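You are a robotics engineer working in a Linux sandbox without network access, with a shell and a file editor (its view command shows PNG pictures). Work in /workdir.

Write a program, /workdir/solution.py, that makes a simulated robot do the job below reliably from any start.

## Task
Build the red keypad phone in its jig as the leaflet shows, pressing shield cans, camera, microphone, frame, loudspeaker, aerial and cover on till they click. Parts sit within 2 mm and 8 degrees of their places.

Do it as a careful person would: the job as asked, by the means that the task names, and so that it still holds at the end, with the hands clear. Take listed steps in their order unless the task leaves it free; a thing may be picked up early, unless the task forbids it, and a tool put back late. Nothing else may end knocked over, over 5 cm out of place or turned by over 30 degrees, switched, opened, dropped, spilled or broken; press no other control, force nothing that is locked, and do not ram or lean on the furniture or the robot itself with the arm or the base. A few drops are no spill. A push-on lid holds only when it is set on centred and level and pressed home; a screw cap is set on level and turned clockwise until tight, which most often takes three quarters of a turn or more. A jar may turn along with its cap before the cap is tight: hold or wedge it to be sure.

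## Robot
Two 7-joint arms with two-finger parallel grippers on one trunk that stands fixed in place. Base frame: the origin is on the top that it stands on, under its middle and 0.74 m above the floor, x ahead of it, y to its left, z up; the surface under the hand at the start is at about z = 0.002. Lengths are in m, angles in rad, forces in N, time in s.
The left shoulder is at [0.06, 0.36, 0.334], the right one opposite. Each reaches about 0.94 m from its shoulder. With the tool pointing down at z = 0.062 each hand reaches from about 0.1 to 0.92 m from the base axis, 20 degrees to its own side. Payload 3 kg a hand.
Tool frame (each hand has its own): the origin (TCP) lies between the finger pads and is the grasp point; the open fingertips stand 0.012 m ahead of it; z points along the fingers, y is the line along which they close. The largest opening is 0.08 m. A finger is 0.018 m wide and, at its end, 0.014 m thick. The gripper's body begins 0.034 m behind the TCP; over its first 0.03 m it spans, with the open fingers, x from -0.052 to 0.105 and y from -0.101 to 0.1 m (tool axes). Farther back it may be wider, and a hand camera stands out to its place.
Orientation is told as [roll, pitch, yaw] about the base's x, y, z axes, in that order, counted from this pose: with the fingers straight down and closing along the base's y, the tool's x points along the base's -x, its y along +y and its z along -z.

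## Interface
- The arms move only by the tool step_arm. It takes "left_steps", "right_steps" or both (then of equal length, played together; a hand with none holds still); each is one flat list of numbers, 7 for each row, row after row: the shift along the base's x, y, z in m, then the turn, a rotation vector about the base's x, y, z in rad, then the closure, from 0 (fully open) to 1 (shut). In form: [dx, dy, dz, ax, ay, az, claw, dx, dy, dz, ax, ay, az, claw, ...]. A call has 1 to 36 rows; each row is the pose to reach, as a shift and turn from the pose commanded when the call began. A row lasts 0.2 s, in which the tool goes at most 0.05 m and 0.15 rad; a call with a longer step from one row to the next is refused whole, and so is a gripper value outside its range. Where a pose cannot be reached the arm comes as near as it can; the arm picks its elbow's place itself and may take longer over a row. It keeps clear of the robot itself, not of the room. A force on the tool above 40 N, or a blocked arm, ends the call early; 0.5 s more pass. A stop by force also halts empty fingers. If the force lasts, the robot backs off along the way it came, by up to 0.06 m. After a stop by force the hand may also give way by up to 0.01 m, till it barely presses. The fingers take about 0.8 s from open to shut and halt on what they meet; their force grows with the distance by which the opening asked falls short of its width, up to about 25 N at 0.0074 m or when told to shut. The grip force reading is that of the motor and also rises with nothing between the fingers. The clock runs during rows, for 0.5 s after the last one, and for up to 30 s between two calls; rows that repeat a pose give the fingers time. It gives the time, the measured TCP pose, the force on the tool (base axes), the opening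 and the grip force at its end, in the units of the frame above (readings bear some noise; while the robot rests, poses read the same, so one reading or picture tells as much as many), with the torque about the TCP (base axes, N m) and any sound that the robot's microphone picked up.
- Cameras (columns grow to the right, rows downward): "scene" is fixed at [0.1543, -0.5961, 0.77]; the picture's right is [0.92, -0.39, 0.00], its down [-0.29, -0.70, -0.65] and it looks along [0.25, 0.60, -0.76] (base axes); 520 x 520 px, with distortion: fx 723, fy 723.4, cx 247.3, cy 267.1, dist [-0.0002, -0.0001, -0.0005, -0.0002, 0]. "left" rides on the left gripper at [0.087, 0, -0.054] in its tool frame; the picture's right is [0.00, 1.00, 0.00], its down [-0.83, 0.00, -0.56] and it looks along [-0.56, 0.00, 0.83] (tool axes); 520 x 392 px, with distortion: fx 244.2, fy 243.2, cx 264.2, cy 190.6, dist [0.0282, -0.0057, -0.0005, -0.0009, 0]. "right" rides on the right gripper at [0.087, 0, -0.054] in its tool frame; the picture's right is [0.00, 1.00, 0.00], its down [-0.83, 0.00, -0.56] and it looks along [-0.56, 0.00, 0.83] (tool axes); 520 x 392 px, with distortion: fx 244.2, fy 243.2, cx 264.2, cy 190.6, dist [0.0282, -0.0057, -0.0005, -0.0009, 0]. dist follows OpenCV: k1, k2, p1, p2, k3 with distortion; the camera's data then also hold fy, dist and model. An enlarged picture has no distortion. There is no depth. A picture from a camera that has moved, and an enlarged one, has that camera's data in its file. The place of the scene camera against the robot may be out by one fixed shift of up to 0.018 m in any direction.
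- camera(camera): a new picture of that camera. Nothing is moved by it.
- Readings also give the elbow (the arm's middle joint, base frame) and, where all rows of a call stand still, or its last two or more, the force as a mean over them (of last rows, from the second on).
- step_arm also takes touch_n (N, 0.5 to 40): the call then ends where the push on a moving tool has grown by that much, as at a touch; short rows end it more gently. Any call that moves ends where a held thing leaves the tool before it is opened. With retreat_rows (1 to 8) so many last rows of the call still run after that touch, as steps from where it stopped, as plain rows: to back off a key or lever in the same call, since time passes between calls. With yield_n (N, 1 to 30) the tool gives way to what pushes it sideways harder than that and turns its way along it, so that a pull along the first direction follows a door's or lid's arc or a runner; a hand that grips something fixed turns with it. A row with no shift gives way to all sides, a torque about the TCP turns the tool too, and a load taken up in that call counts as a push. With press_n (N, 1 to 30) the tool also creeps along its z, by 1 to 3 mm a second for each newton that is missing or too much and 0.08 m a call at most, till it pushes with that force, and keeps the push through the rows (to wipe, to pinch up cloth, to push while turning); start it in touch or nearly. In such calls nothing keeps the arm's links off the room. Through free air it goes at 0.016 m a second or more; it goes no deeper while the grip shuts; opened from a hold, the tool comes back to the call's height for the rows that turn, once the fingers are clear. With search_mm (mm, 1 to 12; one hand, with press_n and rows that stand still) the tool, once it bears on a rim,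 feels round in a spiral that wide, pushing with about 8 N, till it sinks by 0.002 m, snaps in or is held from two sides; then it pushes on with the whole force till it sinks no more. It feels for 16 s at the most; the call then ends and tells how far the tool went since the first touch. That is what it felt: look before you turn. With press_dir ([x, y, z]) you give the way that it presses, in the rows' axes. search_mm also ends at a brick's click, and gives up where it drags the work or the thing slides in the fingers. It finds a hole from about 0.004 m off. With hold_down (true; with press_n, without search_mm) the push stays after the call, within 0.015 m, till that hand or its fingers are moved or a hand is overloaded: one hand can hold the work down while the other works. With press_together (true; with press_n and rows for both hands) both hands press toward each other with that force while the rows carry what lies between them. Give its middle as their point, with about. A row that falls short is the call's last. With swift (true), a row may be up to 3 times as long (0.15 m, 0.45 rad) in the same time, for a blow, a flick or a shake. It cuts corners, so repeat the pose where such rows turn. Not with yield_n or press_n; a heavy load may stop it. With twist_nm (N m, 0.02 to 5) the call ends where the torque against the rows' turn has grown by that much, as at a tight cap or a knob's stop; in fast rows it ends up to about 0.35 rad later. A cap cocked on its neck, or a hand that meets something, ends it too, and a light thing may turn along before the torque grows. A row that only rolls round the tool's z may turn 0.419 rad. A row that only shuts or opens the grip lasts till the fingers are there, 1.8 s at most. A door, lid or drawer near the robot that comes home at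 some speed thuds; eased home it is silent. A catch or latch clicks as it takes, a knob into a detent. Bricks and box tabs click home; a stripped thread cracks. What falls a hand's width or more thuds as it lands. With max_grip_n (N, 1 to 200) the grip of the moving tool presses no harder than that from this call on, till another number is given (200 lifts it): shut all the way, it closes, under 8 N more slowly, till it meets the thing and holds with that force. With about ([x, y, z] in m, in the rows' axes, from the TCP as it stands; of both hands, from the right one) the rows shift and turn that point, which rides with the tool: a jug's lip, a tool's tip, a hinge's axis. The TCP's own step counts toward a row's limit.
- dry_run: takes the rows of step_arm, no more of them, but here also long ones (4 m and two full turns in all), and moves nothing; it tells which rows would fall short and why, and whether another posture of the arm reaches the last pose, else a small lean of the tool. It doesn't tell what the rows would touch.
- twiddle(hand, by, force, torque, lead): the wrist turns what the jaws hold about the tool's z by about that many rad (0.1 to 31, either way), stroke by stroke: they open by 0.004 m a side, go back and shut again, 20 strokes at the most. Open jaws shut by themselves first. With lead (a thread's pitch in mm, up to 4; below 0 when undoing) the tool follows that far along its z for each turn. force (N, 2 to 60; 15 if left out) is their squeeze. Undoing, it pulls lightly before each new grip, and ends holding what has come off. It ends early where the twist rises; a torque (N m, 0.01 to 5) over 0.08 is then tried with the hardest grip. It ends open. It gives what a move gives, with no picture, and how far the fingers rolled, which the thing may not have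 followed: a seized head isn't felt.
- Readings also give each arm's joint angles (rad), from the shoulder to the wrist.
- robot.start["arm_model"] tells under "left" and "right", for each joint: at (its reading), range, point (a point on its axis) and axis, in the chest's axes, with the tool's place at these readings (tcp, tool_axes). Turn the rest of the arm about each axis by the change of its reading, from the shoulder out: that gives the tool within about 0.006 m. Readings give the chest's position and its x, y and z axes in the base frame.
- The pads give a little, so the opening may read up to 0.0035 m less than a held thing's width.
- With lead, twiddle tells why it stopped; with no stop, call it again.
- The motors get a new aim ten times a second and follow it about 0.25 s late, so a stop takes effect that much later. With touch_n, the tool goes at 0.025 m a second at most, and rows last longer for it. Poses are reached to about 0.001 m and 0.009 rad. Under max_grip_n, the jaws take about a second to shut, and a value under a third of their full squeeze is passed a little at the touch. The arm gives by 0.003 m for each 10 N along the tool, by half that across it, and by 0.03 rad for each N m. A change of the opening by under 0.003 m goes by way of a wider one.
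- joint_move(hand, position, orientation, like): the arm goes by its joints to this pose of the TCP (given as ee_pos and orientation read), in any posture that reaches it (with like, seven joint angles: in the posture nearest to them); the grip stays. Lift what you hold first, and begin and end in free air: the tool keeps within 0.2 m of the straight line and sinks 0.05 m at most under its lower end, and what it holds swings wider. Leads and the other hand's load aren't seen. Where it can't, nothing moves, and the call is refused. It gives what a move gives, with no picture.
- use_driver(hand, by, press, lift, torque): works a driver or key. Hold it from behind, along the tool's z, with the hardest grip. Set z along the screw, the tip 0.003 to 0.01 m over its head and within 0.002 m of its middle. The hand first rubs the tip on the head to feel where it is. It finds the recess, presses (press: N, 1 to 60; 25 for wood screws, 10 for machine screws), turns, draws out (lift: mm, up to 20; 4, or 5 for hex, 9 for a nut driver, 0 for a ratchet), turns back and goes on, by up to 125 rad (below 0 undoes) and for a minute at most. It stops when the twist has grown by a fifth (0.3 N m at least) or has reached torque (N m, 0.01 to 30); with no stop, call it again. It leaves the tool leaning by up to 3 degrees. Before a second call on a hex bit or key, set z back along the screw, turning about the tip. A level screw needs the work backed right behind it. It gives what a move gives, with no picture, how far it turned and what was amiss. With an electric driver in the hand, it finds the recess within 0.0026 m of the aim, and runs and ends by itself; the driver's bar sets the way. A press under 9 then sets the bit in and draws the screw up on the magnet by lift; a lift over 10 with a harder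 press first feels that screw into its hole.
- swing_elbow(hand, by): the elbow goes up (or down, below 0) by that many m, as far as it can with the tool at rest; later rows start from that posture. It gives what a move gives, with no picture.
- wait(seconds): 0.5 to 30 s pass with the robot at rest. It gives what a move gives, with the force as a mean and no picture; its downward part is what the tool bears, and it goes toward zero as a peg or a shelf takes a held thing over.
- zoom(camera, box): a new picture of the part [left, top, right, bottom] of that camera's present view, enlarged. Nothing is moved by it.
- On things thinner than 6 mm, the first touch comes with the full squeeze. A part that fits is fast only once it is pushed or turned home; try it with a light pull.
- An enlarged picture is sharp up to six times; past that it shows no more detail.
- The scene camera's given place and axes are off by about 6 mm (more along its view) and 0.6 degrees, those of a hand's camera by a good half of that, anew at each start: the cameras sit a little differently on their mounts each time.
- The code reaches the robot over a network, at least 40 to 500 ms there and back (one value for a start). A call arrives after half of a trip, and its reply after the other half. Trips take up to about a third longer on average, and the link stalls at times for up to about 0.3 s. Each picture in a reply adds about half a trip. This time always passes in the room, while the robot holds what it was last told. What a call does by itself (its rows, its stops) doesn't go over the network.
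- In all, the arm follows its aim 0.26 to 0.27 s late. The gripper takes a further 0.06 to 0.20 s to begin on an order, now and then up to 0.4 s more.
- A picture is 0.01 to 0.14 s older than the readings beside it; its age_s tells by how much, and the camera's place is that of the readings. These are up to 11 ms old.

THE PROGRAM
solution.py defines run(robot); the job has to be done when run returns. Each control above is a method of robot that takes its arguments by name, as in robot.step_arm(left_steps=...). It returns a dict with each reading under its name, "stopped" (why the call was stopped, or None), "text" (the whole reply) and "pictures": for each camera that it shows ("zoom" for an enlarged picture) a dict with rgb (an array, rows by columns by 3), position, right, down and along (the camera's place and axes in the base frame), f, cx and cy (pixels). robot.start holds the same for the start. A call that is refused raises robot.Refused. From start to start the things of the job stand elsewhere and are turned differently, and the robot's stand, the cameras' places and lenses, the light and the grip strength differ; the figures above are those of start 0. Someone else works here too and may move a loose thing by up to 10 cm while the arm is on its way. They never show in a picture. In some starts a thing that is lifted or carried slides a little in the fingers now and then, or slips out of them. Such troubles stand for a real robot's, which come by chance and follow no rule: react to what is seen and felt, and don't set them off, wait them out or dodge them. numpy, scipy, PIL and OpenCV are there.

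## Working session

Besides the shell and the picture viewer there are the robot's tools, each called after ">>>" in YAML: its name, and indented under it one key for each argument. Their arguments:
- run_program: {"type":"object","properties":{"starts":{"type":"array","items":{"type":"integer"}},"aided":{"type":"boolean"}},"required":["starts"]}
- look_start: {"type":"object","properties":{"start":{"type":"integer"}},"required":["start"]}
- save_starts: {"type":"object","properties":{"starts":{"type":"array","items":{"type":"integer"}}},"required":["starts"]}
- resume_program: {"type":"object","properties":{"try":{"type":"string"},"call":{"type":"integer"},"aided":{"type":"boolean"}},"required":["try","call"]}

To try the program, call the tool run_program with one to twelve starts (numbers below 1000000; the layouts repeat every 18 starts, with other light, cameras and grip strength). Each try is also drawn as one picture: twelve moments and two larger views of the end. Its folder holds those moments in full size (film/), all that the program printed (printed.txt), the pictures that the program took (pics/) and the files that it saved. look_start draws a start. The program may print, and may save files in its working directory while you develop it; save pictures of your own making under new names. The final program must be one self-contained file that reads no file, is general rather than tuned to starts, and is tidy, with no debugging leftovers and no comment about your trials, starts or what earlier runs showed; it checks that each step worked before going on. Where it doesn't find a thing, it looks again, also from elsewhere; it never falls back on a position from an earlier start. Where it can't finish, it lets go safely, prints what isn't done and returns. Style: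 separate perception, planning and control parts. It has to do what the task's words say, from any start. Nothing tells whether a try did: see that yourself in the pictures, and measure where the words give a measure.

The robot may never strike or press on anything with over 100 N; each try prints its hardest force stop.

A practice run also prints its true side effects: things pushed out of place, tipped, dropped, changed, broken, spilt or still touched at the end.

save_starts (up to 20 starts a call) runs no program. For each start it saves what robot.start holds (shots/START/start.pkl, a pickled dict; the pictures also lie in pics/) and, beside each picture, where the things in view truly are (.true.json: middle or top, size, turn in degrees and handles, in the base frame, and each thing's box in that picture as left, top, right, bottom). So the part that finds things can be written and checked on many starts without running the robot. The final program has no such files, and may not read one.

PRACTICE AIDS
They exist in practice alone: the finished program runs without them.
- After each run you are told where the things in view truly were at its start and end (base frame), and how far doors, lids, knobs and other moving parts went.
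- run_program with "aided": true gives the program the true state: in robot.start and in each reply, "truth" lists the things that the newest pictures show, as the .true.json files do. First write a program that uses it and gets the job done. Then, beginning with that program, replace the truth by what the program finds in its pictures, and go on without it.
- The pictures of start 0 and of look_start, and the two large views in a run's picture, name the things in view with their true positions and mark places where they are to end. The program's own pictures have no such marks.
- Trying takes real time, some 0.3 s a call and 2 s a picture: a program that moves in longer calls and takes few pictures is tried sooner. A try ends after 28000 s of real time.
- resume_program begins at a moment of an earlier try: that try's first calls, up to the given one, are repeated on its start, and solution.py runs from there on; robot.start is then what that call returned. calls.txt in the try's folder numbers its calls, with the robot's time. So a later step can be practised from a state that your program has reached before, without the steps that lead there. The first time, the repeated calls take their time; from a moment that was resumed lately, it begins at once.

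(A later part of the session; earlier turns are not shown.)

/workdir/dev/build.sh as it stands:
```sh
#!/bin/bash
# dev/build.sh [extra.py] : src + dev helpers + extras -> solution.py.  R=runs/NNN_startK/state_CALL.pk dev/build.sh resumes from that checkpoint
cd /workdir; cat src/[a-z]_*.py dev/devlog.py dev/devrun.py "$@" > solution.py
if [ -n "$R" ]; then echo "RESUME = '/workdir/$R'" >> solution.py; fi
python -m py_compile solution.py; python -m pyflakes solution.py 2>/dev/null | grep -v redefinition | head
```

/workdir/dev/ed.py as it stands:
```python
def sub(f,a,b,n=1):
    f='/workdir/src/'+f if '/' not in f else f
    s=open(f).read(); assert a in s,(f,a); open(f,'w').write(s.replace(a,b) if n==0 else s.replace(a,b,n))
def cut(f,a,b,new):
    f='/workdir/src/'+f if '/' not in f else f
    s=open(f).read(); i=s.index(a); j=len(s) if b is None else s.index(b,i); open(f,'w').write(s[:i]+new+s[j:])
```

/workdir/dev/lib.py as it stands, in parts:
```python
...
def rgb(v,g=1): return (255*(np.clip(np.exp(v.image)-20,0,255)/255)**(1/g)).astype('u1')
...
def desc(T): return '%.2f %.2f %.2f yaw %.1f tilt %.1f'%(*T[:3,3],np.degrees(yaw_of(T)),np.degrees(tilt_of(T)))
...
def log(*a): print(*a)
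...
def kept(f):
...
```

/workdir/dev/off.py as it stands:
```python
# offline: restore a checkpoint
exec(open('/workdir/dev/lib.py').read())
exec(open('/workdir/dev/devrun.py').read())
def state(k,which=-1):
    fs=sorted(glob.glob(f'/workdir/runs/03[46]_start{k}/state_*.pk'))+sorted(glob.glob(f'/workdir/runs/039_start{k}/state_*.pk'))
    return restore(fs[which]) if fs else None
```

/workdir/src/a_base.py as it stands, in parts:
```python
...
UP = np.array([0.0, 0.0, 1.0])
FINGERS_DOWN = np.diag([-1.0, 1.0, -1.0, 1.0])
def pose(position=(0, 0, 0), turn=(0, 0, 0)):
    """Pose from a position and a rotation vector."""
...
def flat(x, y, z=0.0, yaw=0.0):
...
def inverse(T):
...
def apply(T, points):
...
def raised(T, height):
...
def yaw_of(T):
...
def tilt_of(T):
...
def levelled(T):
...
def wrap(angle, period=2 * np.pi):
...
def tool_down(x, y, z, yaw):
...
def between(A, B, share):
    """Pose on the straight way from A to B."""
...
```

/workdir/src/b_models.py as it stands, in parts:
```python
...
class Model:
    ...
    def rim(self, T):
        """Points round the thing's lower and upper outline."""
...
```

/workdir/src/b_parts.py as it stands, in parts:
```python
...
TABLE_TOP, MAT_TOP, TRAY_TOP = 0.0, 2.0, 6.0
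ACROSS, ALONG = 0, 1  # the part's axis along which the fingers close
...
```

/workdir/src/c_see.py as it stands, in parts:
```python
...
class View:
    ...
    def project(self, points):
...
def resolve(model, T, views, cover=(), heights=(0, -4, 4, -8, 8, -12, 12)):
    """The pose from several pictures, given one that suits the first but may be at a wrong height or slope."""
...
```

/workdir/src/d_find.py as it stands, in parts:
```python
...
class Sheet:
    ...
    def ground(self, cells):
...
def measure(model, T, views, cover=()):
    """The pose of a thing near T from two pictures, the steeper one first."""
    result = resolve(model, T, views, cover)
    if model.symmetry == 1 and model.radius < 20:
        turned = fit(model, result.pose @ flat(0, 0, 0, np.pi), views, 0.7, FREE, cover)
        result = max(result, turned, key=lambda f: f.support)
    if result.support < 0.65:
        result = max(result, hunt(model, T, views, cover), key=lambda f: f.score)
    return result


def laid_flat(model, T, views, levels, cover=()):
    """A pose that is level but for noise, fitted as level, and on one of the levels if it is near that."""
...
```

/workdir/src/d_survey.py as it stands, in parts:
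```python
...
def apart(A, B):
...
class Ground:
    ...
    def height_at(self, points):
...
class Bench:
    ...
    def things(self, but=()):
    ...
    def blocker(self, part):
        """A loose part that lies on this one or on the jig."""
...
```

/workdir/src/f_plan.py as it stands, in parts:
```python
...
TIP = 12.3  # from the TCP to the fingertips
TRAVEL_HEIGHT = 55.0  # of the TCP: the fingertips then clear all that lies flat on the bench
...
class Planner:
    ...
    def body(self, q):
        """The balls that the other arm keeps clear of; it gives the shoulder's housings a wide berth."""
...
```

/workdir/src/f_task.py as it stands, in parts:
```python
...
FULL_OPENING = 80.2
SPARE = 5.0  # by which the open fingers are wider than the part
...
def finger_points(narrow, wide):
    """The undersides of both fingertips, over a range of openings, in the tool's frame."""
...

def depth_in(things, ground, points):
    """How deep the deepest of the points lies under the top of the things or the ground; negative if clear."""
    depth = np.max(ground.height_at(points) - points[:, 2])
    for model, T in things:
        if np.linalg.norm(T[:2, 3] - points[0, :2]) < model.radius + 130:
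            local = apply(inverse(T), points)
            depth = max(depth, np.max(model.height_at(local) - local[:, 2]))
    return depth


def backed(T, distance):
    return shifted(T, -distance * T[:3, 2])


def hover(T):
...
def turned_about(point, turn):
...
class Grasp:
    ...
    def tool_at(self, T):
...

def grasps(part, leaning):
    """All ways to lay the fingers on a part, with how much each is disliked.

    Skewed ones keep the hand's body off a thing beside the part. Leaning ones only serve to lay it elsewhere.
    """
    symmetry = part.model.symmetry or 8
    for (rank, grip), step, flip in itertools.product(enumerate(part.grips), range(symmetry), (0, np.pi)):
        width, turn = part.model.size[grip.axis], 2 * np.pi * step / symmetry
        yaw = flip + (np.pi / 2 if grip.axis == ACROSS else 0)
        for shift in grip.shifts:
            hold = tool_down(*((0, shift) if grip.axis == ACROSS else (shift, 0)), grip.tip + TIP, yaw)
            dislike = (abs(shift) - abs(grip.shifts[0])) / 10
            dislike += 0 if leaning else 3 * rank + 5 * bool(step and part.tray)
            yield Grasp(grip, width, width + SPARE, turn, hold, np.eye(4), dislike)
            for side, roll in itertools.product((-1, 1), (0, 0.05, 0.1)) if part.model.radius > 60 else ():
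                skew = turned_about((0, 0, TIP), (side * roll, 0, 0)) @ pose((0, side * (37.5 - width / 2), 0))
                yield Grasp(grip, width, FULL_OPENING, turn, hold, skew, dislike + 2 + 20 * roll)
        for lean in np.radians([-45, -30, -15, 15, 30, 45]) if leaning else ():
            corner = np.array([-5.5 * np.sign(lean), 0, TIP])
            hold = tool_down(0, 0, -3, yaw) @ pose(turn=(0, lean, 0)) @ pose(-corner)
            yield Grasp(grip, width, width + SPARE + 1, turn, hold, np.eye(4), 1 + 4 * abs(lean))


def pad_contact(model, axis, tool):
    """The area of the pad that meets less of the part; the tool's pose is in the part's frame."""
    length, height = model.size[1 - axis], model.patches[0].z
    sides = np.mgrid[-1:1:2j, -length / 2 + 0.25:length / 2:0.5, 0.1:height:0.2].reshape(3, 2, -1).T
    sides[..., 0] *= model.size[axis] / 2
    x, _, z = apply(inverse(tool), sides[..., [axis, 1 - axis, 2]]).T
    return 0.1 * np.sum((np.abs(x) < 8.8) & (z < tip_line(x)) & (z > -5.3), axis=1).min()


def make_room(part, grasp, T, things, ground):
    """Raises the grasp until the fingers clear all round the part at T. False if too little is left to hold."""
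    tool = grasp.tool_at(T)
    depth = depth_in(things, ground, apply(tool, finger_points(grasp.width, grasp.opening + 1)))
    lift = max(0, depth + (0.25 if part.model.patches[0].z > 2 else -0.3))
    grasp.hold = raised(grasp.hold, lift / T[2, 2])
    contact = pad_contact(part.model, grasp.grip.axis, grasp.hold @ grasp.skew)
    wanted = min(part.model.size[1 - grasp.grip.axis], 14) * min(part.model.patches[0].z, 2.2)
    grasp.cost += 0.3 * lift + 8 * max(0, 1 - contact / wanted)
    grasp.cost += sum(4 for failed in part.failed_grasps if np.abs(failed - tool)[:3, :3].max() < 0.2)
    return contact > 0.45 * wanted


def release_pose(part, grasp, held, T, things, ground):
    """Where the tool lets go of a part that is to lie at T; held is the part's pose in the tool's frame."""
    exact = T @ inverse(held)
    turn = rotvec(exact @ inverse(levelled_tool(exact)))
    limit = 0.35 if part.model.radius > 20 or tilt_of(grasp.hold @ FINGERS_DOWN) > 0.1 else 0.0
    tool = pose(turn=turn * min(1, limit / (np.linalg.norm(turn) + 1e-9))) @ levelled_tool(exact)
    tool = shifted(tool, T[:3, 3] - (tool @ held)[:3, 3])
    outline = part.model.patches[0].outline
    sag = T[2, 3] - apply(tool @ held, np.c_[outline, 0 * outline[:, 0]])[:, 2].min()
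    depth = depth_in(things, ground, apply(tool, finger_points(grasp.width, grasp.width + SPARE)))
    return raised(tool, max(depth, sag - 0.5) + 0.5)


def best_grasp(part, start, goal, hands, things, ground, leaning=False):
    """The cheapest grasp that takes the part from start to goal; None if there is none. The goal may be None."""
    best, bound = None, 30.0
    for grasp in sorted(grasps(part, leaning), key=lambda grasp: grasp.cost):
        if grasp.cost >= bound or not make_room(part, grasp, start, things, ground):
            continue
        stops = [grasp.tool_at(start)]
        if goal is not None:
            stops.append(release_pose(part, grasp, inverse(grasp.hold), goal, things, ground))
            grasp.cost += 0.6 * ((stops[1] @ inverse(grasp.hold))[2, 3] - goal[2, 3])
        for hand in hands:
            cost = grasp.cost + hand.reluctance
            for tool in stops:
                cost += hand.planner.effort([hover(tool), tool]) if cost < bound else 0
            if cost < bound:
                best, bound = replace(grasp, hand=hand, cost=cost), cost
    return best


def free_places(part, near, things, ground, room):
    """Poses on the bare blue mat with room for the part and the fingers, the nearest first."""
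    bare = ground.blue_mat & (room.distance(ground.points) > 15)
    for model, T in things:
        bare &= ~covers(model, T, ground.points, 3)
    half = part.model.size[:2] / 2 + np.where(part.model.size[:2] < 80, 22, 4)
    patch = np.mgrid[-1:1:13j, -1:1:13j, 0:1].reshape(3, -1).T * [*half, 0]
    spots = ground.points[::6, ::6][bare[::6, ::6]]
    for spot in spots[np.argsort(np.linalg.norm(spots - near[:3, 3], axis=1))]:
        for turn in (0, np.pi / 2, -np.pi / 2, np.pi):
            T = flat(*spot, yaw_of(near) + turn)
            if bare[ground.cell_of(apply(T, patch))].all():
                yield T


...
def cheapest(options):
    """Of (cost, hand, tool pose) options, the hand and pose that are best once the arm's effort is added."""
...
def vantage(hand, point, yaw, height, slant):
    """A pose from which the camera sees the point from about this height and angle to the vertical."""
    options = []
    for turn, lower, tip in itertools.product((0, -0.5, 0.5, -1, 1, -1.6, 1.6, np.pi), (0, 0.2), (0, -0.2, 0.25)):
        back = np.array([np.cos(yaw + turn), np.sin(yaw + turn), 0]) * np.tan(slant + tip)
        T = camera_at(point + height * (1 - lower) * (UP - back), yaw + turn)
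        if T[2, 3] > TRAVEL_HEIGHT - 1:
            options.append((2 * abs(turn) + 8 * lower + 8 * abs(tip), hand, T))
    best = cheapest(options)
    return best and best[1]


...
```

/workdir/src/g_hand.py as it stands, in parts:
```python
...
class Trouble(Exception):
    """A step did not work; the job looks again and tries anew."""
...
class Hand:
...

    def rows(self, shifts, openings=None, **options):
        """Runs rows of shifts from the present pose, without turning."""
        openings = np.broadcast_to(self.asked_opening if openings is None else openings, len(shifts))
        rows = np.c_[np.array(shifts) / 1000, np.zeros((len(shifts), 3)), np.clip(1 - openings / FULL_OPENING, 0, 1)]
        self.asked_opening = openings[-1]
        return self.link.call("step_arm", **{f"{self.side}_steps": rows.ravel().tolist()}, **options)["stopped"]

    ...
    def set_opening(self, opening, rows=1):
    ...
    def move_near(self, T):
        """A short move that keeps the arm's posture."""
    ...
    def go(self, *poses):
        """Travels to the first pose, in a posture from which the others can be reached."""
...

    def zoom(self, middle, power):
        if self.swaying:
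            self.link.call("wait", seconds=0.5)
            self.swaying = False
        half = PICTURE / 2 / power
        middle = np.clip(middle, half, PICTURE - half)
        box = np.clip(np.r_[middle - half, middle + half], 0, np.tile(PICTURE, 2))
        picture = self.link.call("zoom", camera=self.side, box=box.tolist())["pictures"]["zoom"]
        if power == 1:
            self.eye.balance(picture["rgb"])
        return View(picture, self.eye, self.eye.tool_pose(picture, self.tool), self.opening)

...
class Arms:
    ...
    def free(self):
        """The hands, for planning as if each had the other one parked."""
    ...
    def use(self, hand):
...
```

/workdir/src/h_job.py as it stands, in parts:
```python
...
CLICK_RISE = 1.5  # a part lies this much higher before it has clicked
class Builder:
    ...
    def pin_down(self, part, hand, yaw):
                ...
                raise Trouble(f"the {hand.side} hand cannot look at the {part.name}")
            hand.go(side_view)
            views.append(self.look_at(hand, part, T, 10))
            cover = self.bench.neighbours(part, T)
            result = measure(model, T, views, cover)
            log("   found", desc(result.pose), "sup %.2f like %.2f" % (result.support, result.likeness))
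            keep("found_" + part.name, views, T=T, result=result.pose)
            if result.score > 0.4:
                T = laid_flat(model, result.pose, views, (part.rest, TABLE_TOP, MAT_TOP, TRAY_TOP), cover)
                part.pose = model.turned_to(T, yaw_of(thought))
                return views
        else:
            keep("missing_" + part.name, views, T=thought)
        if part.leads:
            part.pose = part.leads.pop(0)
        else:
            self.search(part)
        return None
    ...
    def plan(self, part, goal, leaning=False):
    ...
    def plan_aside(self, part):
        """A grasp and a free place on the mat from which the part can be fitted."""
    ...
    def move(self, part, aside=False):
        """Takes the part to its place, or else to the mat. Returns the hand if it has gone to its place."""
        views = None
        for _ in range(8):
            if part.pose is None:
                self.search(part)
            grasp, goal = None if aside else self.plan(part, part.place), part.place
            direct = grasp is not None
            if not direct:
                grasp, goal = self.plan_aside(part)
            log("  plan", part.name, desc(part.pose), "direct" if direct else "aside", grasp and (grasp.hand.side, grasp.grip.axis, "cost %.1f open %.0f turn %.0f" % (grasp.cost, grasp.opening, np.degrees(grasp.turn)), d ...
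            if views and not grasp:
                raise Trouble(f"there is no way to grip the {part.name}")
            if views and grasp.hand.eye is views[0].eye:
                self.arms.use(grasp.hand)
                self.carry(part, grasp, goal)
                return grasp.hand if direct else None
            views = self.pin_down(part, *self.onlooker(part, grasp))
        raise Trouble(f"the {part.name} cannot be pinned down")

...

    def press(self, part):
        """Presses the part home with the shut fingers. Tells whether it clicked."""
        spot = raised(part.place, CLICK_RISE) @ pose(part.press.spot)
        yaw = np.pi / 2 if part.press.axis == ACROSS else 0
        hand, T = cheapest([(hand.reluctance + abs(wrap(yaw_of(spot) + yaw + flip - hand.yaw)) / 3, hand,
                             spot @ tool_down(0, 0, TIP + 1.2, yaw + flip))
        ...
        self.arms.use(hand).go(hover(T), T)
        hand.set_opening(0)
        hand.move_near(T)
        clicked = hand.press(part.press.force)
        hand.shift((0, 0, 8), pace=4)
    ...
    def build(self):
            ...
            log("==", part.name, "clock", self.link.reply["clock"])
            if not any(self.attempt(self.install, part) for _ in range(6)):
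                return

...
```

View /workdir/tmp/a.png

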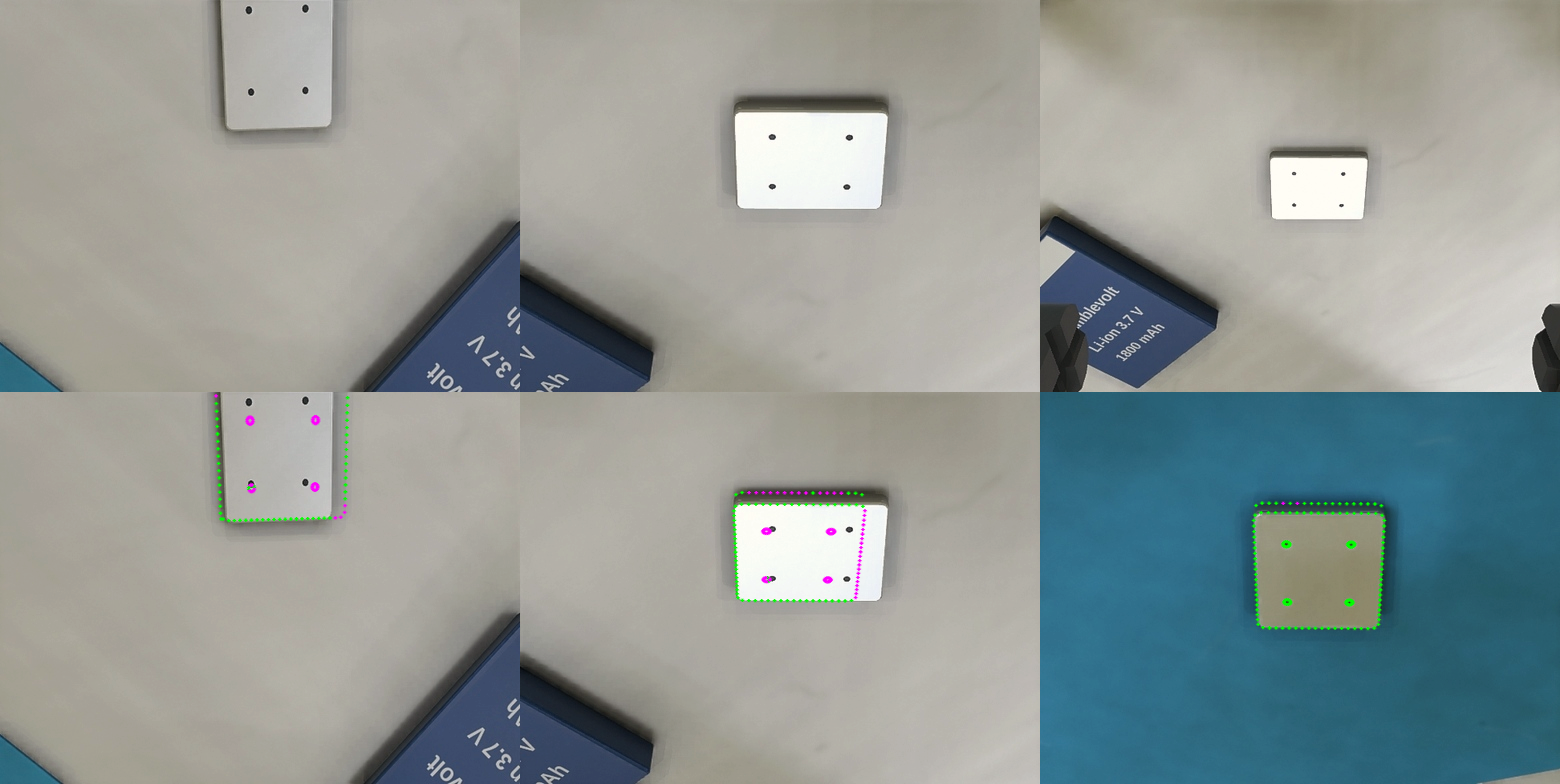

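```bash
cd /workdir && cat > tmp/e.py <<'E'
import sys; sys.path.insert(0,'/workdir/dev')
from ed import *
sub('f_task.py',"        if T[2, 3] > TRAVEL_HEIGHT - 1:\n","        if T[2, 3] > TRAVEL_HEIGHT - 1 and slant + tip > 0.1:\n")
sub('d_find.py','''    if result.support < 0.65:
        result = max(result, hunt''','''    if result.support < 0.65 and model.radius < 20:
        result = max(result, resolve(model, T @ flat(0, 0, 0, np.pi / 2), views, cover), key=lambda f: f.score)
    if result.support < 0.65:
        result = max(result, hunt''')
cut('f_task.py',"def grasps(part, leaning):","def pad_contact(",'''def tool_on(grip, shift, tip, flip):
    """The tool's pose square on a part, with the fingertips at the height tip."""
    if grip.axis == ACROSS:
        return tool_down(0, shift, tip + TIP, flip + np.pi / 2)
    return tool_down(shift, 0, tip + TIP, flip)


def fitting_grasps(part):
    """The ways to hold a part for fitting it. Skewed ones keep the hand's body off a thing beside the part."""
    symmetry = part.model.symmetry or 8
    for (rank, grip), step, flip in itertools.product(enumerate(part.grips), range(symmetry), (0, np.pi)):
        width, turn = part.model.size[grip.axis], 2 * np.pi * step / symmetry
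        for shift in grip.shifts:
            hold = tool_on(grip, shift, grip.tip, flip)
            dislike = (abs(shift) - abs(grip.shifts[0])) / 10 + 3 * rank + 5 * bool(step and part.tray)
            yield Grasp(grip, width, width + SPARE, turn, hold, np.eye(4), dislike)
            for side, roll in itertools.product((-1, 1), (0, 0.05, 0.1)) if part.model.radius > 60 else ():
                skew = turned_about((0, 0, TIP), (side * roll, 0, 0)) @ pose((0, side * (37.5 - width / 2), 0))
                yield Grasp(grip, width, FULL_OPENING, turn, hold, skew, dislike + 2 + 20 * roll)


def leaning_grasps(part):
    """Further ways, for a part that lies aslant or out of easy reach. They only serve to lay it on the mat."""
    for grip, flip in itertools.product(part.grips, (0, np.pi)):
        width, length = part.model.size[[grip.axis, 1 - grip.axis]]
        x, y, z = -(part.pose @ tool_on(grip, 0, 0, flip))[2, :3]
        roll, pitch = -np.arcsin(y), np.arctan2(x, z)  # these would set the tool upright
        leans = np.r_[np.radians([0, -15, 15, -30, 30, -45, 45]), [pitch, pitch / 2] if abs(pitch) > 0.04 else []]
        shifts = (0, -length / 4, length / 4) if tilt_of(part.pose) > 0.04 else (0,)
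        for shift, lean, share in itertools.product(shifts, leans, (0, 0.5, 1) if abs(roll) > 0.04 else (0,)):
            corner = np.array([-np.clip(22 * lean, -5.5, 5.5), 0, TIP])
            hold = tool_on(grip, shift, -3 - TIP, flip) @ pose(turn=(0, lean, 0)) @ pose(-corner)
            dislike = 1 + 4 * abs(lean - pitch) + 12 * abs(share * roll) + abs(shift) / 5
            yield Grasp(grip, width, width + SPARE + 1, 0.0, hold, turned_about((0, 0, TIP), (share * roll, 0, 0)), dislike)


''')
cut('f_task.py',"def make_room(","def release_pose(",'''def make_room(part, grasp, T, things, ground):
    """Raises the grasp until the fingers clear all round the part at T. Tells how much of a full hold is left."""
    tool = grasp.tool_at(T)
    depth = depth_in(things, ground, apply(tool, finger_points(grasp.width, grasp.opening + 1)))
    lift = max(0, depth + (0.2 if part.model.patches[0].z > 2 else -0.3))
    grasp.hold = raised(grasp.hold, lift / T[2, 2])
    full = min(part.model.size[1 - grasp.grip.axis], 14) * min(part.model.patches[0].z, 2.2)
    share = min(1, pad_contact(part.model, grasp.grip.axis, grasp.hold @ grasp.skew) / full)
    grasp.cost += 0.3 * lift + 10 * (1 - share)
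    grasp.cost += sum(4 for failed in part.failed_grasps if np.abs(failed - tool)[:3, :3].max() < 0.2)
    return share


''')
sub('f_task.py','''    for grasp in sorted(grasps(part, leaning), key=lambda grasp: grasp.cost):
        if grasp.cost >= bound or not make_room(part, grasp, start, things, ground):
            continue
''','''    grasps = [*fitting_grasps(part), *(leaning_grasps(part) if leaning else ())]
    grasps = [grasp for grasp in grasps if make_room(part, grasp, start, things, ground) > (0.2 if leaning else 0.65)]
    for grasp in sorted(grasps, key=lambda grasp: grasp.cost):
        if grasp.cost >= bound:
            break
''')
E
python tmp/e.py; cat > tmp/t.py <<'E'
exec(open('/workdir/dev/off.py').read())
def show(part,g,T):
    if not g: return 'NONE'
    tool=g.tool_at(T); full=min(part.model.size[1-g.grip.axis],14)*min(part.model.patches[0].z,2.2)
    return '%s ax%d cost %.1f tooltilt %.0f hold %s skew %.0f share %.2f'%(g.hand.side,g.grip.axis,g.cost,np.degrees(tilt_of(tool@FINGERS_DOWN)),desc(g.hold@pose((0,0,TIP))@FINGERS_DOWN),np.degrees(tilt_of(g.skew)),pad_contact(part.model,g.grip.axis,g.hold@g.skew)/full)
for k in map(int,sys.argv[1:]):
    b=state(k)
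    if b is None: continue
    can=b.bench.parts[6]
    for p in b.bench.parts[:6]: p.pose=p.place; p.fitted=True
    t=time.time(); bl=b.bench.blocker(can); print(k,desc(can.pose),'blocker',bl and bl.name)
    if bl: bl.pose=None
    print('   direct',show(can,b.plan(can,can.place),can.pose),'%.1fs'%(time.time()-t))
    g,goal=b.plan_aside(can); print('   aside ',show(can,g,can.pose),goal is not None and desc(goal),'%.1fs'%(time.time()-t),flush=True)
E
python tmp/t.py 0 1 2 3 4 5 6 8 9 10 11 12 13 14
```

```text
0 353.54 -277.34 1.80 yaw -134.2 tilt 6.0 blocker None
   direct NONE 0.0s
   aside  left ax1 cost 9.1 tooltilt 0 hold -4.25 0.00 0.07 yaw 0.0 tilt 4.5 skew 4 share 0.74 345.00 110.00 2.00 yaw -90.2 tilt 0.0 1.3s
1 247.09 -236.51 7.75 yaw -50.3 tilt 15.3 blocker SIM card
   direct right ax0 cost 15.9 tooltilt 15 hold 0.00 5.00 0.50 yaw -90.0 tilt 0.0 skew 0 share 0.72 0.2s
   aside  left ax0 cost 7.1 tooltilt 15 hold -0.00 0.20 0.01 yaw 90.0 tilt 30.0 skew 0 share 0.93 345.00 110.00 2.00 yaw -90.1 tilt 0.0 2.1s
2 375.22 199.85 4.34 yaw -1.0 tilt 10.7 blocker None
   direct left ax0 cost 7.2 tooltilt 11 hold 0.00 0.00 0.63 yaw -90.0 tilt 0.0 skew 0 share 0.82 0.2s
   aside  left ax0 cost 5.8 tooltilt 11 hold 0.00 0.00 0.63 yaw -90.0 tilt 0.0 skew 0 share 0.82 360.00 35.00 2.00 yaw -90.0 tilt 0.0 1.5s
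3 472.89 94.66 6.00 yaw -105.2 tilt 0.0 blocker None
   direct NONE 0.0s
   aside  NONE False 0.0s
4 144.40 90.47 4.63 yaw -42.9 tilt 19.1 blocker None
   direct NONE 0.0s
   aside  NONE False 0.8s
5 317.92 119.85 4.09 yaw -166.3 tilt 9.4 blocker None
   direct left ax0 cost 6.8 tooltilt 9 hold 0.00 0.00 0.50 yaw 90.0 tilt 0.0 skew 0 share 0.84 0.1s
   aside  left ax0 cost 3.4 tooltilt 5 hold 0.00 1.78 -0.54 yaw 90.0 tilt 4.6 skew 0 share 1.24 375.00 155.00 2.00 yaw -89.9 tilt 0.0 1.2s
6 353.60 183.62 4.72 yaw -14.6 tilt 12.2 blocker None
   direct left ax1 cost 4.4 tooltilt 12 hold -5.00 0.00 0.73 yaw 0.0 tilt 0.0 skew 0 share 0.71 0.2s
   aside  left ax1 cost 3.7 tooltilt 12 hold 0.00 0.00 0.76 yaw 0.0 tilt 0.0 skew 0 share 0.73 375.00 -160.00 2.00 yaw -90.0 tilt 0.0 1.4s
8 188.72 148.85 6.00 yaw -141.7 tilt 0.0 blocker None
   direct left ax1 cost 4.7 tooltilt 0 hold -5.00 0.00 0.50 yaw 0.0 tilt 0.0 skew 0 share 0.81 0.5s
   aside  left ax1 cost 3.7 tooltilt 0 hold 0.00 0.00 0.50 yaw 0.0 tilt 0.0 skew 0 share 0.84 375.00 110.00 2.00 yaw -90.1 tilt 0.0 2.0s
9 496.48 57.19 7.94 yaw -57.0 tilt 6.8 blocker None
   direct left ax0 cost 6.7 tooltilt 7 hold 0.00 0.00 0.50 yaw -90.0 tilt 0.0 skew 0 share 0.84 0.1s
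   aside  left ax0 cost 2.9 tooltilt 7 hold 0.00 0.00 0.23 yaw 90.0 tilt 0.0 skew 0 share 1.04 345.00 -70.00 2.00 yaw -90.1 tilt 0.0 0.9s
10 135.13 -113.63 -0.49 yaw -48.9 tilt 11.5 blocker None
   direct NONE 0.0s
   aside  right ax1 cost 15.4 tooltilt 19 hold 1.20 0.00 2.56 yaw 0.0 tilt 30.0 skew 0 share 0.54 465.00 155.00 2.00 yaw -0.1 tilt 0.0 3.4s
11 356.77 60.34 11.83 yaw -108.3 tilt 0.0 blocker None
   direct NONE 0.0s
   aside  NONE False 0.1s
12 346.45 366.59 10.85 yaw -81.6 tilt 42.5 blocker None
   direct left ax1 cost 8.0 tooltilt 43 hold -5.00 0.00 0.50 yaw 0.0 tilt 0.0 skew 0 share 0.81 0.3s
   aside  left ax1 cost 7.5 tooltilt 43 hold 0.00 0.00 0.50 yaw 180.0 tilt 0.0 skew 0 share 0.84 345.00 425.00 2.00 yaw -90.3 tilt 0.0 2.2s
13 482.21 -210.63 2.00 yaw -106.6 tilt 0.0 blocker None
   direct left ax1 cost 4.8 tooltilt 0 hold 0.00 0.00 0.50 yaw 0.0 tilt 0.0 skew 0 share 0.84 0.3s
   aside  left ax0 cost 2.7 tooltilt 0 hold 0.00 0.00 0.20 yaw 90.0 tilt 0.0 skew 0 share 1.04 345.00 110.00 2.00 yaw -90.0 tilt 0.0 1.3s
14 253.99 -109.83 10.07 yaw -172.5 tilt 15.9 blocker microphone
   direct left ax1 cost 3.6 tooltilt 16 hold -5.00 0.00 0.50 yaw 0.0 tilt 0.0 skew 0 share 0.81 0.2s
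   aside  left ax1 cost 2.7 tooltilt 16 hold 0.00 0.00 0.50 yaw 0.0 tilt 0.0 skew 0 share 0.84 375.00 110.00 2.00 yaw -89.9 tilt 0.0 2.2s
```

```bash
cd /workdir && cat > tmp/t2.py <<'E'
exec(open('/workdir/dev/off.py').read())
ims=[]
for k in (3,11,4,1,14,9):
    b=state(k); w=kept(glob.glob(f'runs/03[46]_start{k}/*wide*')[-1]); v=w['views'][0]
    th=[(m,T) for m,T in b.bench.things() if np.linalg.norm(T[:2,3]-w['T'][:2,3])<m.radius+30]
    im=rgb(v,1.3).copy()
    for m,T in th:
        for u in v.project(apply(T,m.points)): cv2.circle(im,(int(u[0]*16),int(u[1]*16)),14,(0,255,0),-1,cv2.LINE_AA,4)
    ims.append(im)
Image.fromarray(np.vstack([np.hstack(ims[:3]),np.hstack(ims[3:])])).save('tmp/a.png')
E
python tmp/t2.py; sed -n 125,266p src/b_models.py
```

```text
    def hides(self, points, eye):
        """Whether the thing stands between the points and the eye; all in its own frame."""
        rays = eye - points
        rises = np.array([0.5, 1.0, 1.7, 2.6, 3.8, 5.5, 8.0])[:, None, None]
        probes = points + rays / np.maximum(rays[:, 2:], 1.0) * rises
        return np.any(self.height_at(probes) > probes[..., 2] + 0.3, axis=0)


RED, BLACK, GOLD, STEEL = (125, 42, 38), (48, 50, 52), (185, 152, 78), (180, 178, 168)
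GREEN, WHITE, CHIP = (46, 92, 72), (188, 188, 178), (40, 42, 40)


def jig_model():
    patches = [Patch(box(0, 0, 91.8, 161.8, 6), 9.45, (154, 151, 142))]
    for sx, sy in itertools.product((-1, 1), repeat=2):
        for thickness, top in ((4.6, 12.4), (2.4, 14.5)):
            patches += [Patch(box(sx * (32 - thickness / 2), sy * 58.3, thickness, 12), top, BLACK, foot=10),
                        Patch(box(sx * 21.4, sy * (69 - thickness / 2), 12, thickness), top, BLACK, foot=10)]
    return Model(patches, symmetry=2)


def tray_model(width):
    return Model([Patch(box(0, 0, width, 146, 8), 4, (150, 155, 155))], symmetry=2)


def shell_model():
    return Model(
        [Patch(box(0, 0, 54, 128, 4.5), 7.5, RED, foot=0.3), Patch(box(0, 0, 50.8, 124.8, 3), 1.2, RED, lip=6.5)]
        + pocket(box(0, 17.1, 47.6, 63.6, 2.5), box(0, 17.1, 43.7, 59.6, 0.8), 4.8, 1.2, RED, RED)
        + pocket(box(0, 54.3, 18.2, 10.2, 2.5), box(0, 54.3, 15.6, 7.6, 1.3), 4.8, 1.2, RED, RED)
        + [Patch(box(0, 18.6, 37.9, 50.8, 0.8), 1.4, (40, 41, 35)), Patch(box(0, 54.3, 9.6, 1.5, 0.7), 1.3, BLACK),
           Patch(box(0, -38.6, 42.6, 40.7), 0.6)])


def earpiece_model():
    return Model([Patch(box(0, 0, 15, 7, 1), 2.6, BLACK, foot=0), Patch(box(0, 0, 8, 5, 0.6), 2.8, STEEL),
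                  Patch(box(-5.7, 0, 1.4, 4), 2.9, GOLD), Patch(box(5.7, 0, 1.4, 4), 2.9, GOLD)], symmetry=2)


def display_model():
    return Model([Patch(box(0, 0, 43, 59, 0.8), 2.4, (142, 140, 130), foot=0),
                  Patch(box(0, 13.2, 26, 9), 2.45, WHITE), Patch(box(0, -19.8, 24, 17.6), 2.45, (160, 105, 48)),
                  Patch(box(0, -24.6, 16, 3.7), 3.2, GOLD)])


def keypad_model():
    domes = [Patch(disc(x, y, 4.3), 4.7, (132, 132, 121)) for x in (-15, 0, 15) for y in (1.7, -4.4, -11, -17.6)]
    return Model([Patch(box(0, 0, 49.7, 46.8, 3), 4.5, (180, 180, 170), foot=2.4),
                  Patch(box(-17, 14, 9.5, 10.7, 2.5), 4.7, (70, 131, 90)),
                  Patch(box(17, 14, 9.5, 10.7, 2.5), 4.7, (167, 81, 76))] + domes)


def board_model():
    chips = [(-9, 29, 17.7, 13.5, 2.4), (13.5, 29, 8.5, 6.4, 2.4), (-12, 6, 9.2, 9.2, 1.7), (3, 7, 6.2, 7.2, 1.7),
             (-16, -44, 6.1, 6.1, 1.7)]
    contacts = [Patch(box(x, y, 1.3, 4.2), 3.5, GOLD) for x in (-2.5, 0, 2.5) for y in (-18.3, -25.3)]
    return Model(
        [Patch(box(0, 0, 50, 124, 3), 1.0, GREEN, foot=0)]
        + pocket(box(0, 50, 11.4, 11.4, 1.8), box(0, 50, 8.9, 8.9, 0.6), 3.6, 1.0, STEEL, GREEN)
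        + pocket(box(14, -53, 9.8, 9.8, 2.2), box(14, -53, 7.5, 7.5, 1.2), 2.5, 1.0, STEEL, GREEN)
        + [Patch(box(-9, 29, 22.1, 18, 1), 2.3, STEEL), Patch(box(-9, 29, 20.6, 16.4, 0.4), 1, GREEN, lip=2.7),
           Patch(box(13.5, 29, 13.1, 10.9, 1), 2.3, STEEL), Patch(box(13.5, 29, 11.6, 9.4, 0.4), 1, GREEN, lip=2.7)]
        + [Patch(box(x, y, w, h), z, CHIP) for x, y, w, h, z in chips]
        + [Patch(box(15, 4.1, 4, 6), 2.1, STEEL), Patch(box(-6.1, -54.9, 8, 6), 2.8, STEEL),
           Patch(box(0, -21.8, 17, 27, 0.5), 3.3, STEEL), Patch(box(0, -21.8, 10.9, 12.8), 3.45, CHIP)] + contacts)


def can_model(width, length, height):
    holes = [Patch(disc(sx * width / 4, sy * length / 4, 1.05), height, BLACK) for sx in (-1, 1) for sy in (-1, 1)]
    return Model([Patch(box(0, 0, width - 0.15, length - 0.15, 1.2), height - 0.2, STEEL, foot=0)] + holes, symmetry=2)


def microphone_model():
    return Model([Patch(box(0, 0, 7, 7, 0.9), 2.1, (58, 96, 144), foot=0), Patch(disc(0, 0, 4.35), 2.3, GOLD)],
                 symmetry=4)


def camera_model():
    return Model([Patch(box(0, 0, 8.4, 8.4, 0.4), 3.6, BLACK, foot=0), Patch(disc(0, 0, 6.4), 5.6, BLACK),
                  Patch(disc(0, 0, 3.2), 5.7, (40, 60, 95))], symmetry=4)


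def frame_model():
    rims = [(box(-14.5, 52.3, 10, 16, 2), box(-14.5, 52.3, 7.8, 13.8, 1), 6.3),
            (box(15.8, 53.9, 13, 12, 2), box(15.8, 53.9, 10.8, 9.8, 1), 6.3),
            (disc(-8, 26, 27.1), disc(-8, 26, 24.6), 6.4), (disc(15, 20, 12.9), disc(15, 20, 10.8), 5.5),
            (box(0, -19.1, 43.2, 58.2, 2.5), box(0, -19.1, 40.8, 55.8, 1), 6.4),
            (box(0, -54.7, 42.8, 12, 2), box(0, -54.7, 40.8, 9.9, 1), 5.5)]
    return Model(
        [Patch(box(0, 0, 50, 124, 3), 6.6, BLACK, foot=0.3), Patch(box(0, 0, 47.4, 121.6, 2), 3.8, BLACK, lip=6.9)]
        + [patch for outer, inner, top in rims for patch in pocket(outer, inner, top, 3.8, BLACK, BLACK)]
        + [Patch(box(0, 50, 12, 12), 3.8), Patch(box(0, -22, 16, 26.1), 3.8),
           Patch(np.array([(8.1, -12.6), (12.1, -9), (8.1, -9)]), 3.85, WHITE)]
        + [Patch(box(x, 6.9, 1.9, 3.8), 4, GOLD) for x in (-15, -11.5, -8)])


def aerial_model():
    bars = [(-10.4, 2.5, 14), (-12, -2.5, 11), (-10.4, 0, 8), (-2, 0, 4.8)]
    posts = [(-16.8, 0, 6), (-7, -1.25, 3.5), (-3.9, 1.25, 3.5)]
    trace = [box(s * x, s * y, w, 1.1) for x, y, w in bars for s in (-1, 1)]
    trace += [box(s * x, s * y, 1.1, h) for x, y, h in posts for s in (-1, 1)]
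    return Model([Patch(box(0, 0, 40, 9, 1), 4, BLACK, foot=0)] + [Patch(t, 4.1, (175, 124, 85)) for t in trace],
                 symmetry=2)


def motor_model():
    return Model([Patch(disc(0, 0, 10), 2.8, STEEL, foot=0), Patch(disc(0, 0, 7.2), 3.1, (181, 160, 75))], symmetry=0)


def loudspeaker_model():
    return Model([Patch(disc(0, 0, 24), 4, BLACK, foot=0), Patch(disc(0, 0, 15), 5.3, STEEL)], symmetry=0)


def sim_model():
    outline = np.array([(7.5, -12.5), (7.5, 9.5), (4.5, 12.5), (-7.5, 12.5), (-7.5, -12.5)])
    return Model([Patch(outline, 0.8, (207, 179, 64), foot=0)])


def torch_model():
    return Model([Patch(box(0, 0, 10, 9, 1), 5.6, WHITE, foot=0), Patch(disc(0, 0, 3), 5.8, (196, 184, 102))],
                 symmetry=2)


def jack_model():
    pads = [Patch(box(x, y, 1.1, 2.2), 5.1, (210, 165, 80)) for x in (-2, 2) for y in (-3, 3)]
    return Model([Patch(box(0, 0, 7, 13, 0.5), 5, (194, 114, 59), foot=0)] + pads, symmetry=2)


def battery_model():
    contacts = [Patch(box(x, 23.6, 2.3, 6.3), 6.6, GOLD) for x in (-15, -11.5, -8)]
    return Model([Patch(box(0, 0, 40, 55, 0.8), 6.5, (48, 70, 104), foot=0),
                  Patch(box(0, 22.5, 38, 8.3), 6.55, WHITE)] + contacts)


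def cover_model():
    slots = [Patch(box(-7.8, 26.2 + 3.2 * k, w, 1.2, 0.6), 11.6, BLACK) for k, w in
             ((-2, 12), (-1, 17), (0, 19), (1, 17), (2, 12))]
    return Model([Patch(box(0, 0, 54, 128, 4.5), 10.7, RED, foot=0), Patch(box(0, 50.2, 13, 13, 3), 11.6, BLACK),
                  Patch(disc(15, 54.1, 7), 11.6, WHITE)] + slots)
```

View /workdir/tmp/a.png

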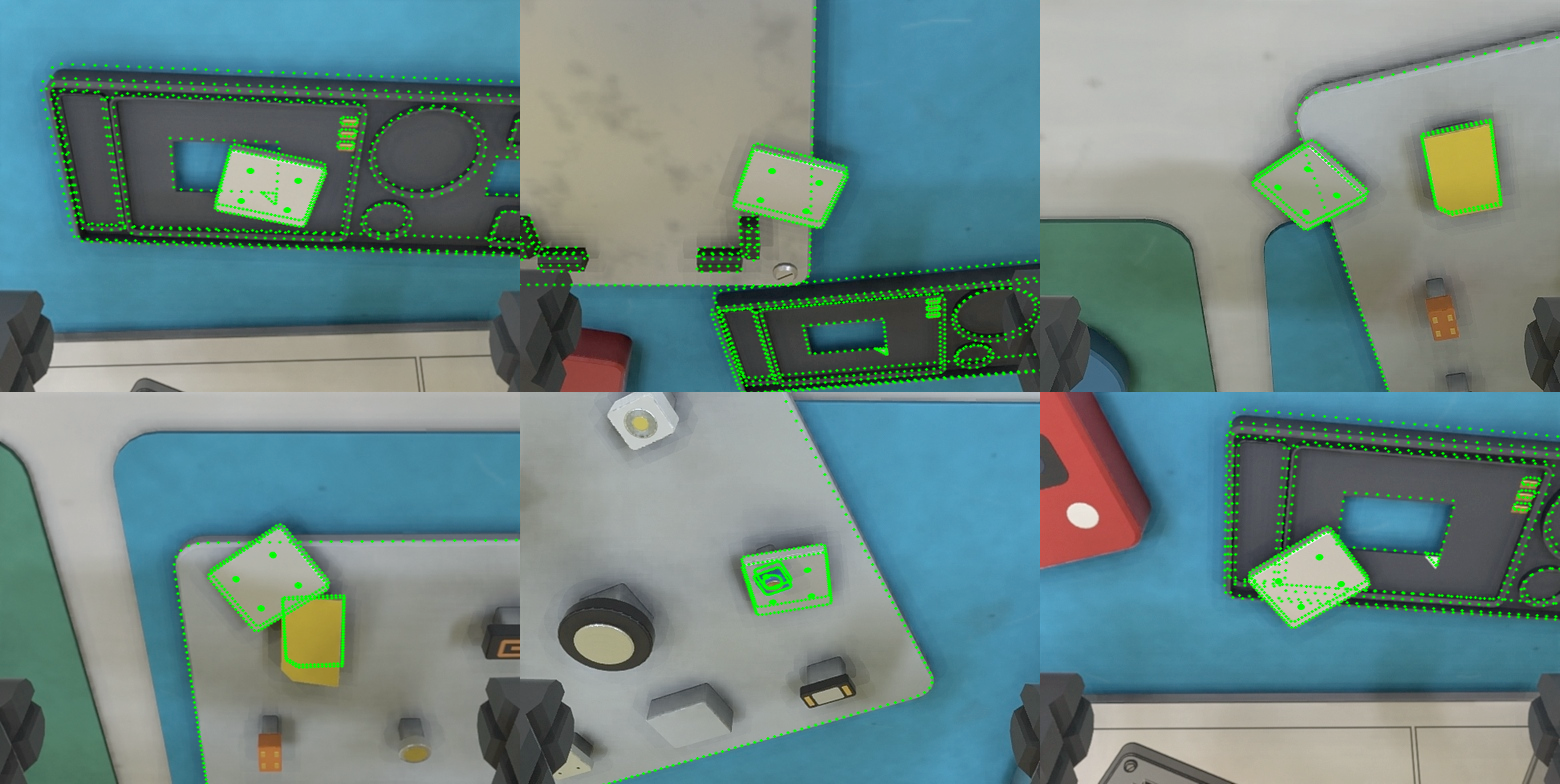

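```bash
cd /workdir
cat > tmp/e.py <<'E'
import sys; sys.path.insert(0,'/workdir/dev')
from ed import *
cut('f_task.py',"def depth_in(","def backed(",'''def depths_in(things, ground, points):
    """How deep the points lie under the top of the things or the ground; negative where they are clear."""
    depths = ground.height_at(points) - points[:, 2]
    for model, T in things:
        if np.linalg.norm(T[:2, 3] - points[0, :2]) < model.radius + 130:
            local = apply(inverse(T), points)
            depths = np.maximum(depths, model.height_at(local) - local[:, 2])
    return depths


def depth_in(things, ground, points):
    return depths_in(things, ground, points).max()


''')
sub('f_task.py','''def free_places(''','''def roomier_place(part, things, ground):
    """The nearest pose to which a hemmed-in part can be slid so that the fingers get round it; None if there is none."""
    things = [(model, T) for model, T in things if apart(T, part.pose) < model.radius + part.model.radius + 50]
    foot = np.c_[part.model.patches[0].outline, np.full(len(part.model.patches[0].outline), 0.8)]
    foot = np.vstack([foot + share * (np.roll(foot, 1, axis=0) - foot) for share in np.linspace(0, 1, 6)])
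    steps = np.mgrid[-24:25:1.5, -24:25:1.5, -1.6:1.61:0.1].reshape(3, -1).T
    steps = steps[np.argsort(np.linalg.norm(steps * [1, 1, 10], axis=1))]
    for spare in (SPARE + 6, SPARE + 1.5):
        fingers = [apply(tool_on(grip, 0, max(grip.tip, 0.8), 0), finger_points(width, width + spare)[::3])
                   for grip in part.grips for width in [part.model.size[grip.axis]]]
        for x, y, turn in steps:
            T = levelled(part.pose) @ flat(x, y, 0, turn)
            if (all(depth_in(things, ground, apply(between(levelled(part.pose), T, share), foot)) < 0 for share in (1, 0.5))
                    and any(depth_in(things, ground, apply(T, points)) < 0 for points in fingers)):
                return T
    return None


def fingertip_on(hands, spot, axis):
    """A hand and its pose for setting the shut fingers on a spot, side by side along the axis."""
    yaw = np.pi / 2 if axis == ACROSS else 0
    return cheapest([(hand.reluctance + abs(wrap(yaw_of(spot) + yaw + flip - hand.yaw)) / 3, hand,
                      spot @ tool_down(0, 0, TIP + 1.2, yaw + flip)) for hand in hands for flip in (0, np.pi)])


def free_places(''')
sub('h_job.py','''                T = laid_flat(model, result.pose, views, (part.rest, TABLE_TOP, MAT_TOP, TRAY_TOP), cover)
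''','''                under = depths_in(self.bench.things(but=[part]), self.bench.ground, model.rim(result.pose) * [1, 1, 0])
                T = laid_flat(model, result.pose, views, (part.rest, np.median(under)), cover)
''')
cut('h_job.py',"        spot = raised(part.place, CLICK_RISE)","        clicked = hand.press",'''        hand = self.reach_for(raised(part.place, CLICK_RISE) @ pose(part.press.spot), part.press.axis)
''')
sub('h_job.py','''    def press(self, part):''','''    def reach_for(self, spot, axis):
        """Brings the shut fingers of a hand just over the spot."""
        choice = fingertip_on(self.arms.free(), spot, axis)
        if choice is None:
            raise Trouble("no hand gets there")
        hand, T = choice
        self.arms.use(hand).go(hover(T), T)
        hand.set_opening(0)
        hand.move_near(T)
        return hand

    def slide(self, part, goal):
        """Slides the part to the goal under the shut fingers."""
        start = levelled(part.pose)
        hand = self.reach_for(raised(start, part.model.size[2]), np.argmax(part.model.size[:2]))
        hand.drag(goal[:3, 3] - start[:3, 3], wrap(yaw_of(goal) - yaw_of(start)))
        part.pose = goal

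    def press(self, part):''')
sub('h_job.py','''            if views and not grasp:
                raise Trouble(f"there is no way to grip the {part.name}")
''','''            if views and not grasp:
                goal = roomier_place(part, self.bench.things(but=[part]), self.bench.ground)
                if goal is None or apart(goal, part.pose) + abs(wrap(yaw_of(goal) - yaw_of(part.pose))) < 0.05:
                    raise Trouble(f"there is no way to grip the {part.name}")
                log("  slide to", desc(goal))
                return self.slide(part, goal)
''')
sub('g_hand.py','''    def rows(self, shifts, openings=None, **options):
        """Runs rows of shifts from the present pose, without turning."""
        openings = np.broadcast_to(self.asked_opening if openings is None else openings, len(shifts))
        rows = np.c_[np.array(shifts) / 1000, np.zeros((len(shifts), 3)), np.clip(1 - openings / FULL_OPENING, 0, 1)]
''','''    def rows(self, shifts, openings=None, yaws=0.0, **options):
        """Runs rows of shifts and turns from the present pose."""
        openings = np.broadcast_to(self.asked_opening if openings is None else openings, len(shifts))
        turns = np.outer(np.broadcast_to(yaws, len(shifts)), UP)
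        rows = np.c_[np.array(shifts) / 1000, turns, np.clip(1 - openings / FULL_OPENING, 0, 1)]
''')
sub('g_hand.py','''    def zoom(self, middle, power):''','''    def drag(self, shift, turn):
        """Bears lightly on what lies under the fingers, moves and turns with it, and lifts off."""
        self.rows(np.zeros((8, 3)), press_n=2)
        log("    drag z %.2f F %.1f" % (self.tool[2, 3] - TIP, self.push))
        shares = np.r_[np.linspace(0, 1, 30), 1, 1]
        self.rows(np.outer(shares, shift), yaws=turn * shares**2, press_n=2)
        log("    drag z %.2f F %.1f" % (self.tool[2, 3] - TIP, self.push))
        self.shift((0, 0, 8), pace=4)

    def zoom(self, middle, power):''')
E
python tmp/e.py; cat > tmp/t2.py <<'E'
exec(open('/workdir/dev/off.py').read())
b=state(3); can=b.bench.parts[6]; can.pose[2,3]=5.7
t=time.time(); T=roomier_place(can,b.bench.things(but=[can]),b.bench.ground); print(desc(can.pose),T is not None and (desc(T),desc(inverse(b.bench.parts[9].pose)@T)),time.time()-t)
can.pose=T; print(b.plan(can,can.place))
E
python tmp/t2.py; ls runs/034_start3/*.pk runs/032_start0/*.pk
```

```text
472.89 94.66 5.70 yaw -105.2 tilt 0.0 ('475.67 87.69 5.70 yaw -128.1 tilt 0.0', '8.17 -17.70 3.70 yaw -125.3 tilt 0.0') 0.37626004219055176
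None
runs/032_start0/state_0107.pk
runs/032_start0/state_0138.pk
runs/032_start0/state_0172.pk
runs/032_start0/state_0210.pk
runs/032_start0/state_0246.pk
runs/032_start0/state_0278.pk
runs/032_start0/state_0333.pk
runs/032_start0/state_0340.pk
runs/032_start0/state_0346.pk
runs/032_start0/state_0352.pk
runs/032_start0/state_0358.pk
runs/032_start0/state_0364.pk
runs/034_start3/state_0122.pk
runs/034_start3/state_0128.pk
```

```bash
cd /workdir && cat > tmp/e.py <<'E'
import sys; sys.path.insert(0,'/workdir/dev')
from ed import *
cut('f_task.py',"    foot = np.c_[part.model.patches[0].outline","    steps = np.mgrid",'''    foot = part.model.rim(flat(0, 0, 0.8))
''')
sub('f_task.py',"finger_points(width, width + spare)[::3])","finger_points(width, width + spare)[::2])")
E
python tmp/e.py; python tmp/t2.py
```

```text
472.89 94.66 5.70 yaw -105.2 tilt 0.0 ('469.09 86.37 5.70 yaw -156.7 tilt 0.0', '1.67 -19.35 3.70 yaw -153.9 tilt 0.0') 7.7018883228302
Grasp(grip=Grip(axis=1, tip=0.5, shifts=(0, -5, 5), squeeze=3.0), width=np.float64(19.85), opening=np.float64(24.85), turn=3.141592653589793, hold=array([[-1. ,  0. ,  0. ,  0. ],
       [ 0. ,  1. ,  0. ,  0. ],
       [ 0. ,  0. , -1. , 12.8],
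       [ 0. ,  0. ,  0. ,  1. ]]), skew=array([[1., 0., 0., 0.],
       [0., 1., 0., 0.],
       [0., 0., 1., 0.],
       [0., 0., 0., 1.]]), cost=np.float64(1.9171747040599572), hand=<__main__.Hand object at 0x7f16a57e9d30>)
```

```bash
cd /workdir && cat > tmp/e.py <<'E'
import sys; sys.path.insert(0,'/workdir/dev')
from ed import *
sub('f_task.py','''            yield Grasp(grip, width, width + SPARE, turn, hold, np.eye(4), dislike)
''','''            yield Grasp(grip, width, width + SPARE, turn, hold, np.eye(4), dislike)
            yield Grasp(grip, width, width + SPARE / 2, turn, hold, np.eye(4), dislike + 3)
''')
sub('h_job.py',"for _ in range(6)):\n                return","for _ in range(8)):\n                return")
E
python tmp/e.py; R=runs/032_start0/state_0333.pk dev/build.sh
```

```text
(no output)
```

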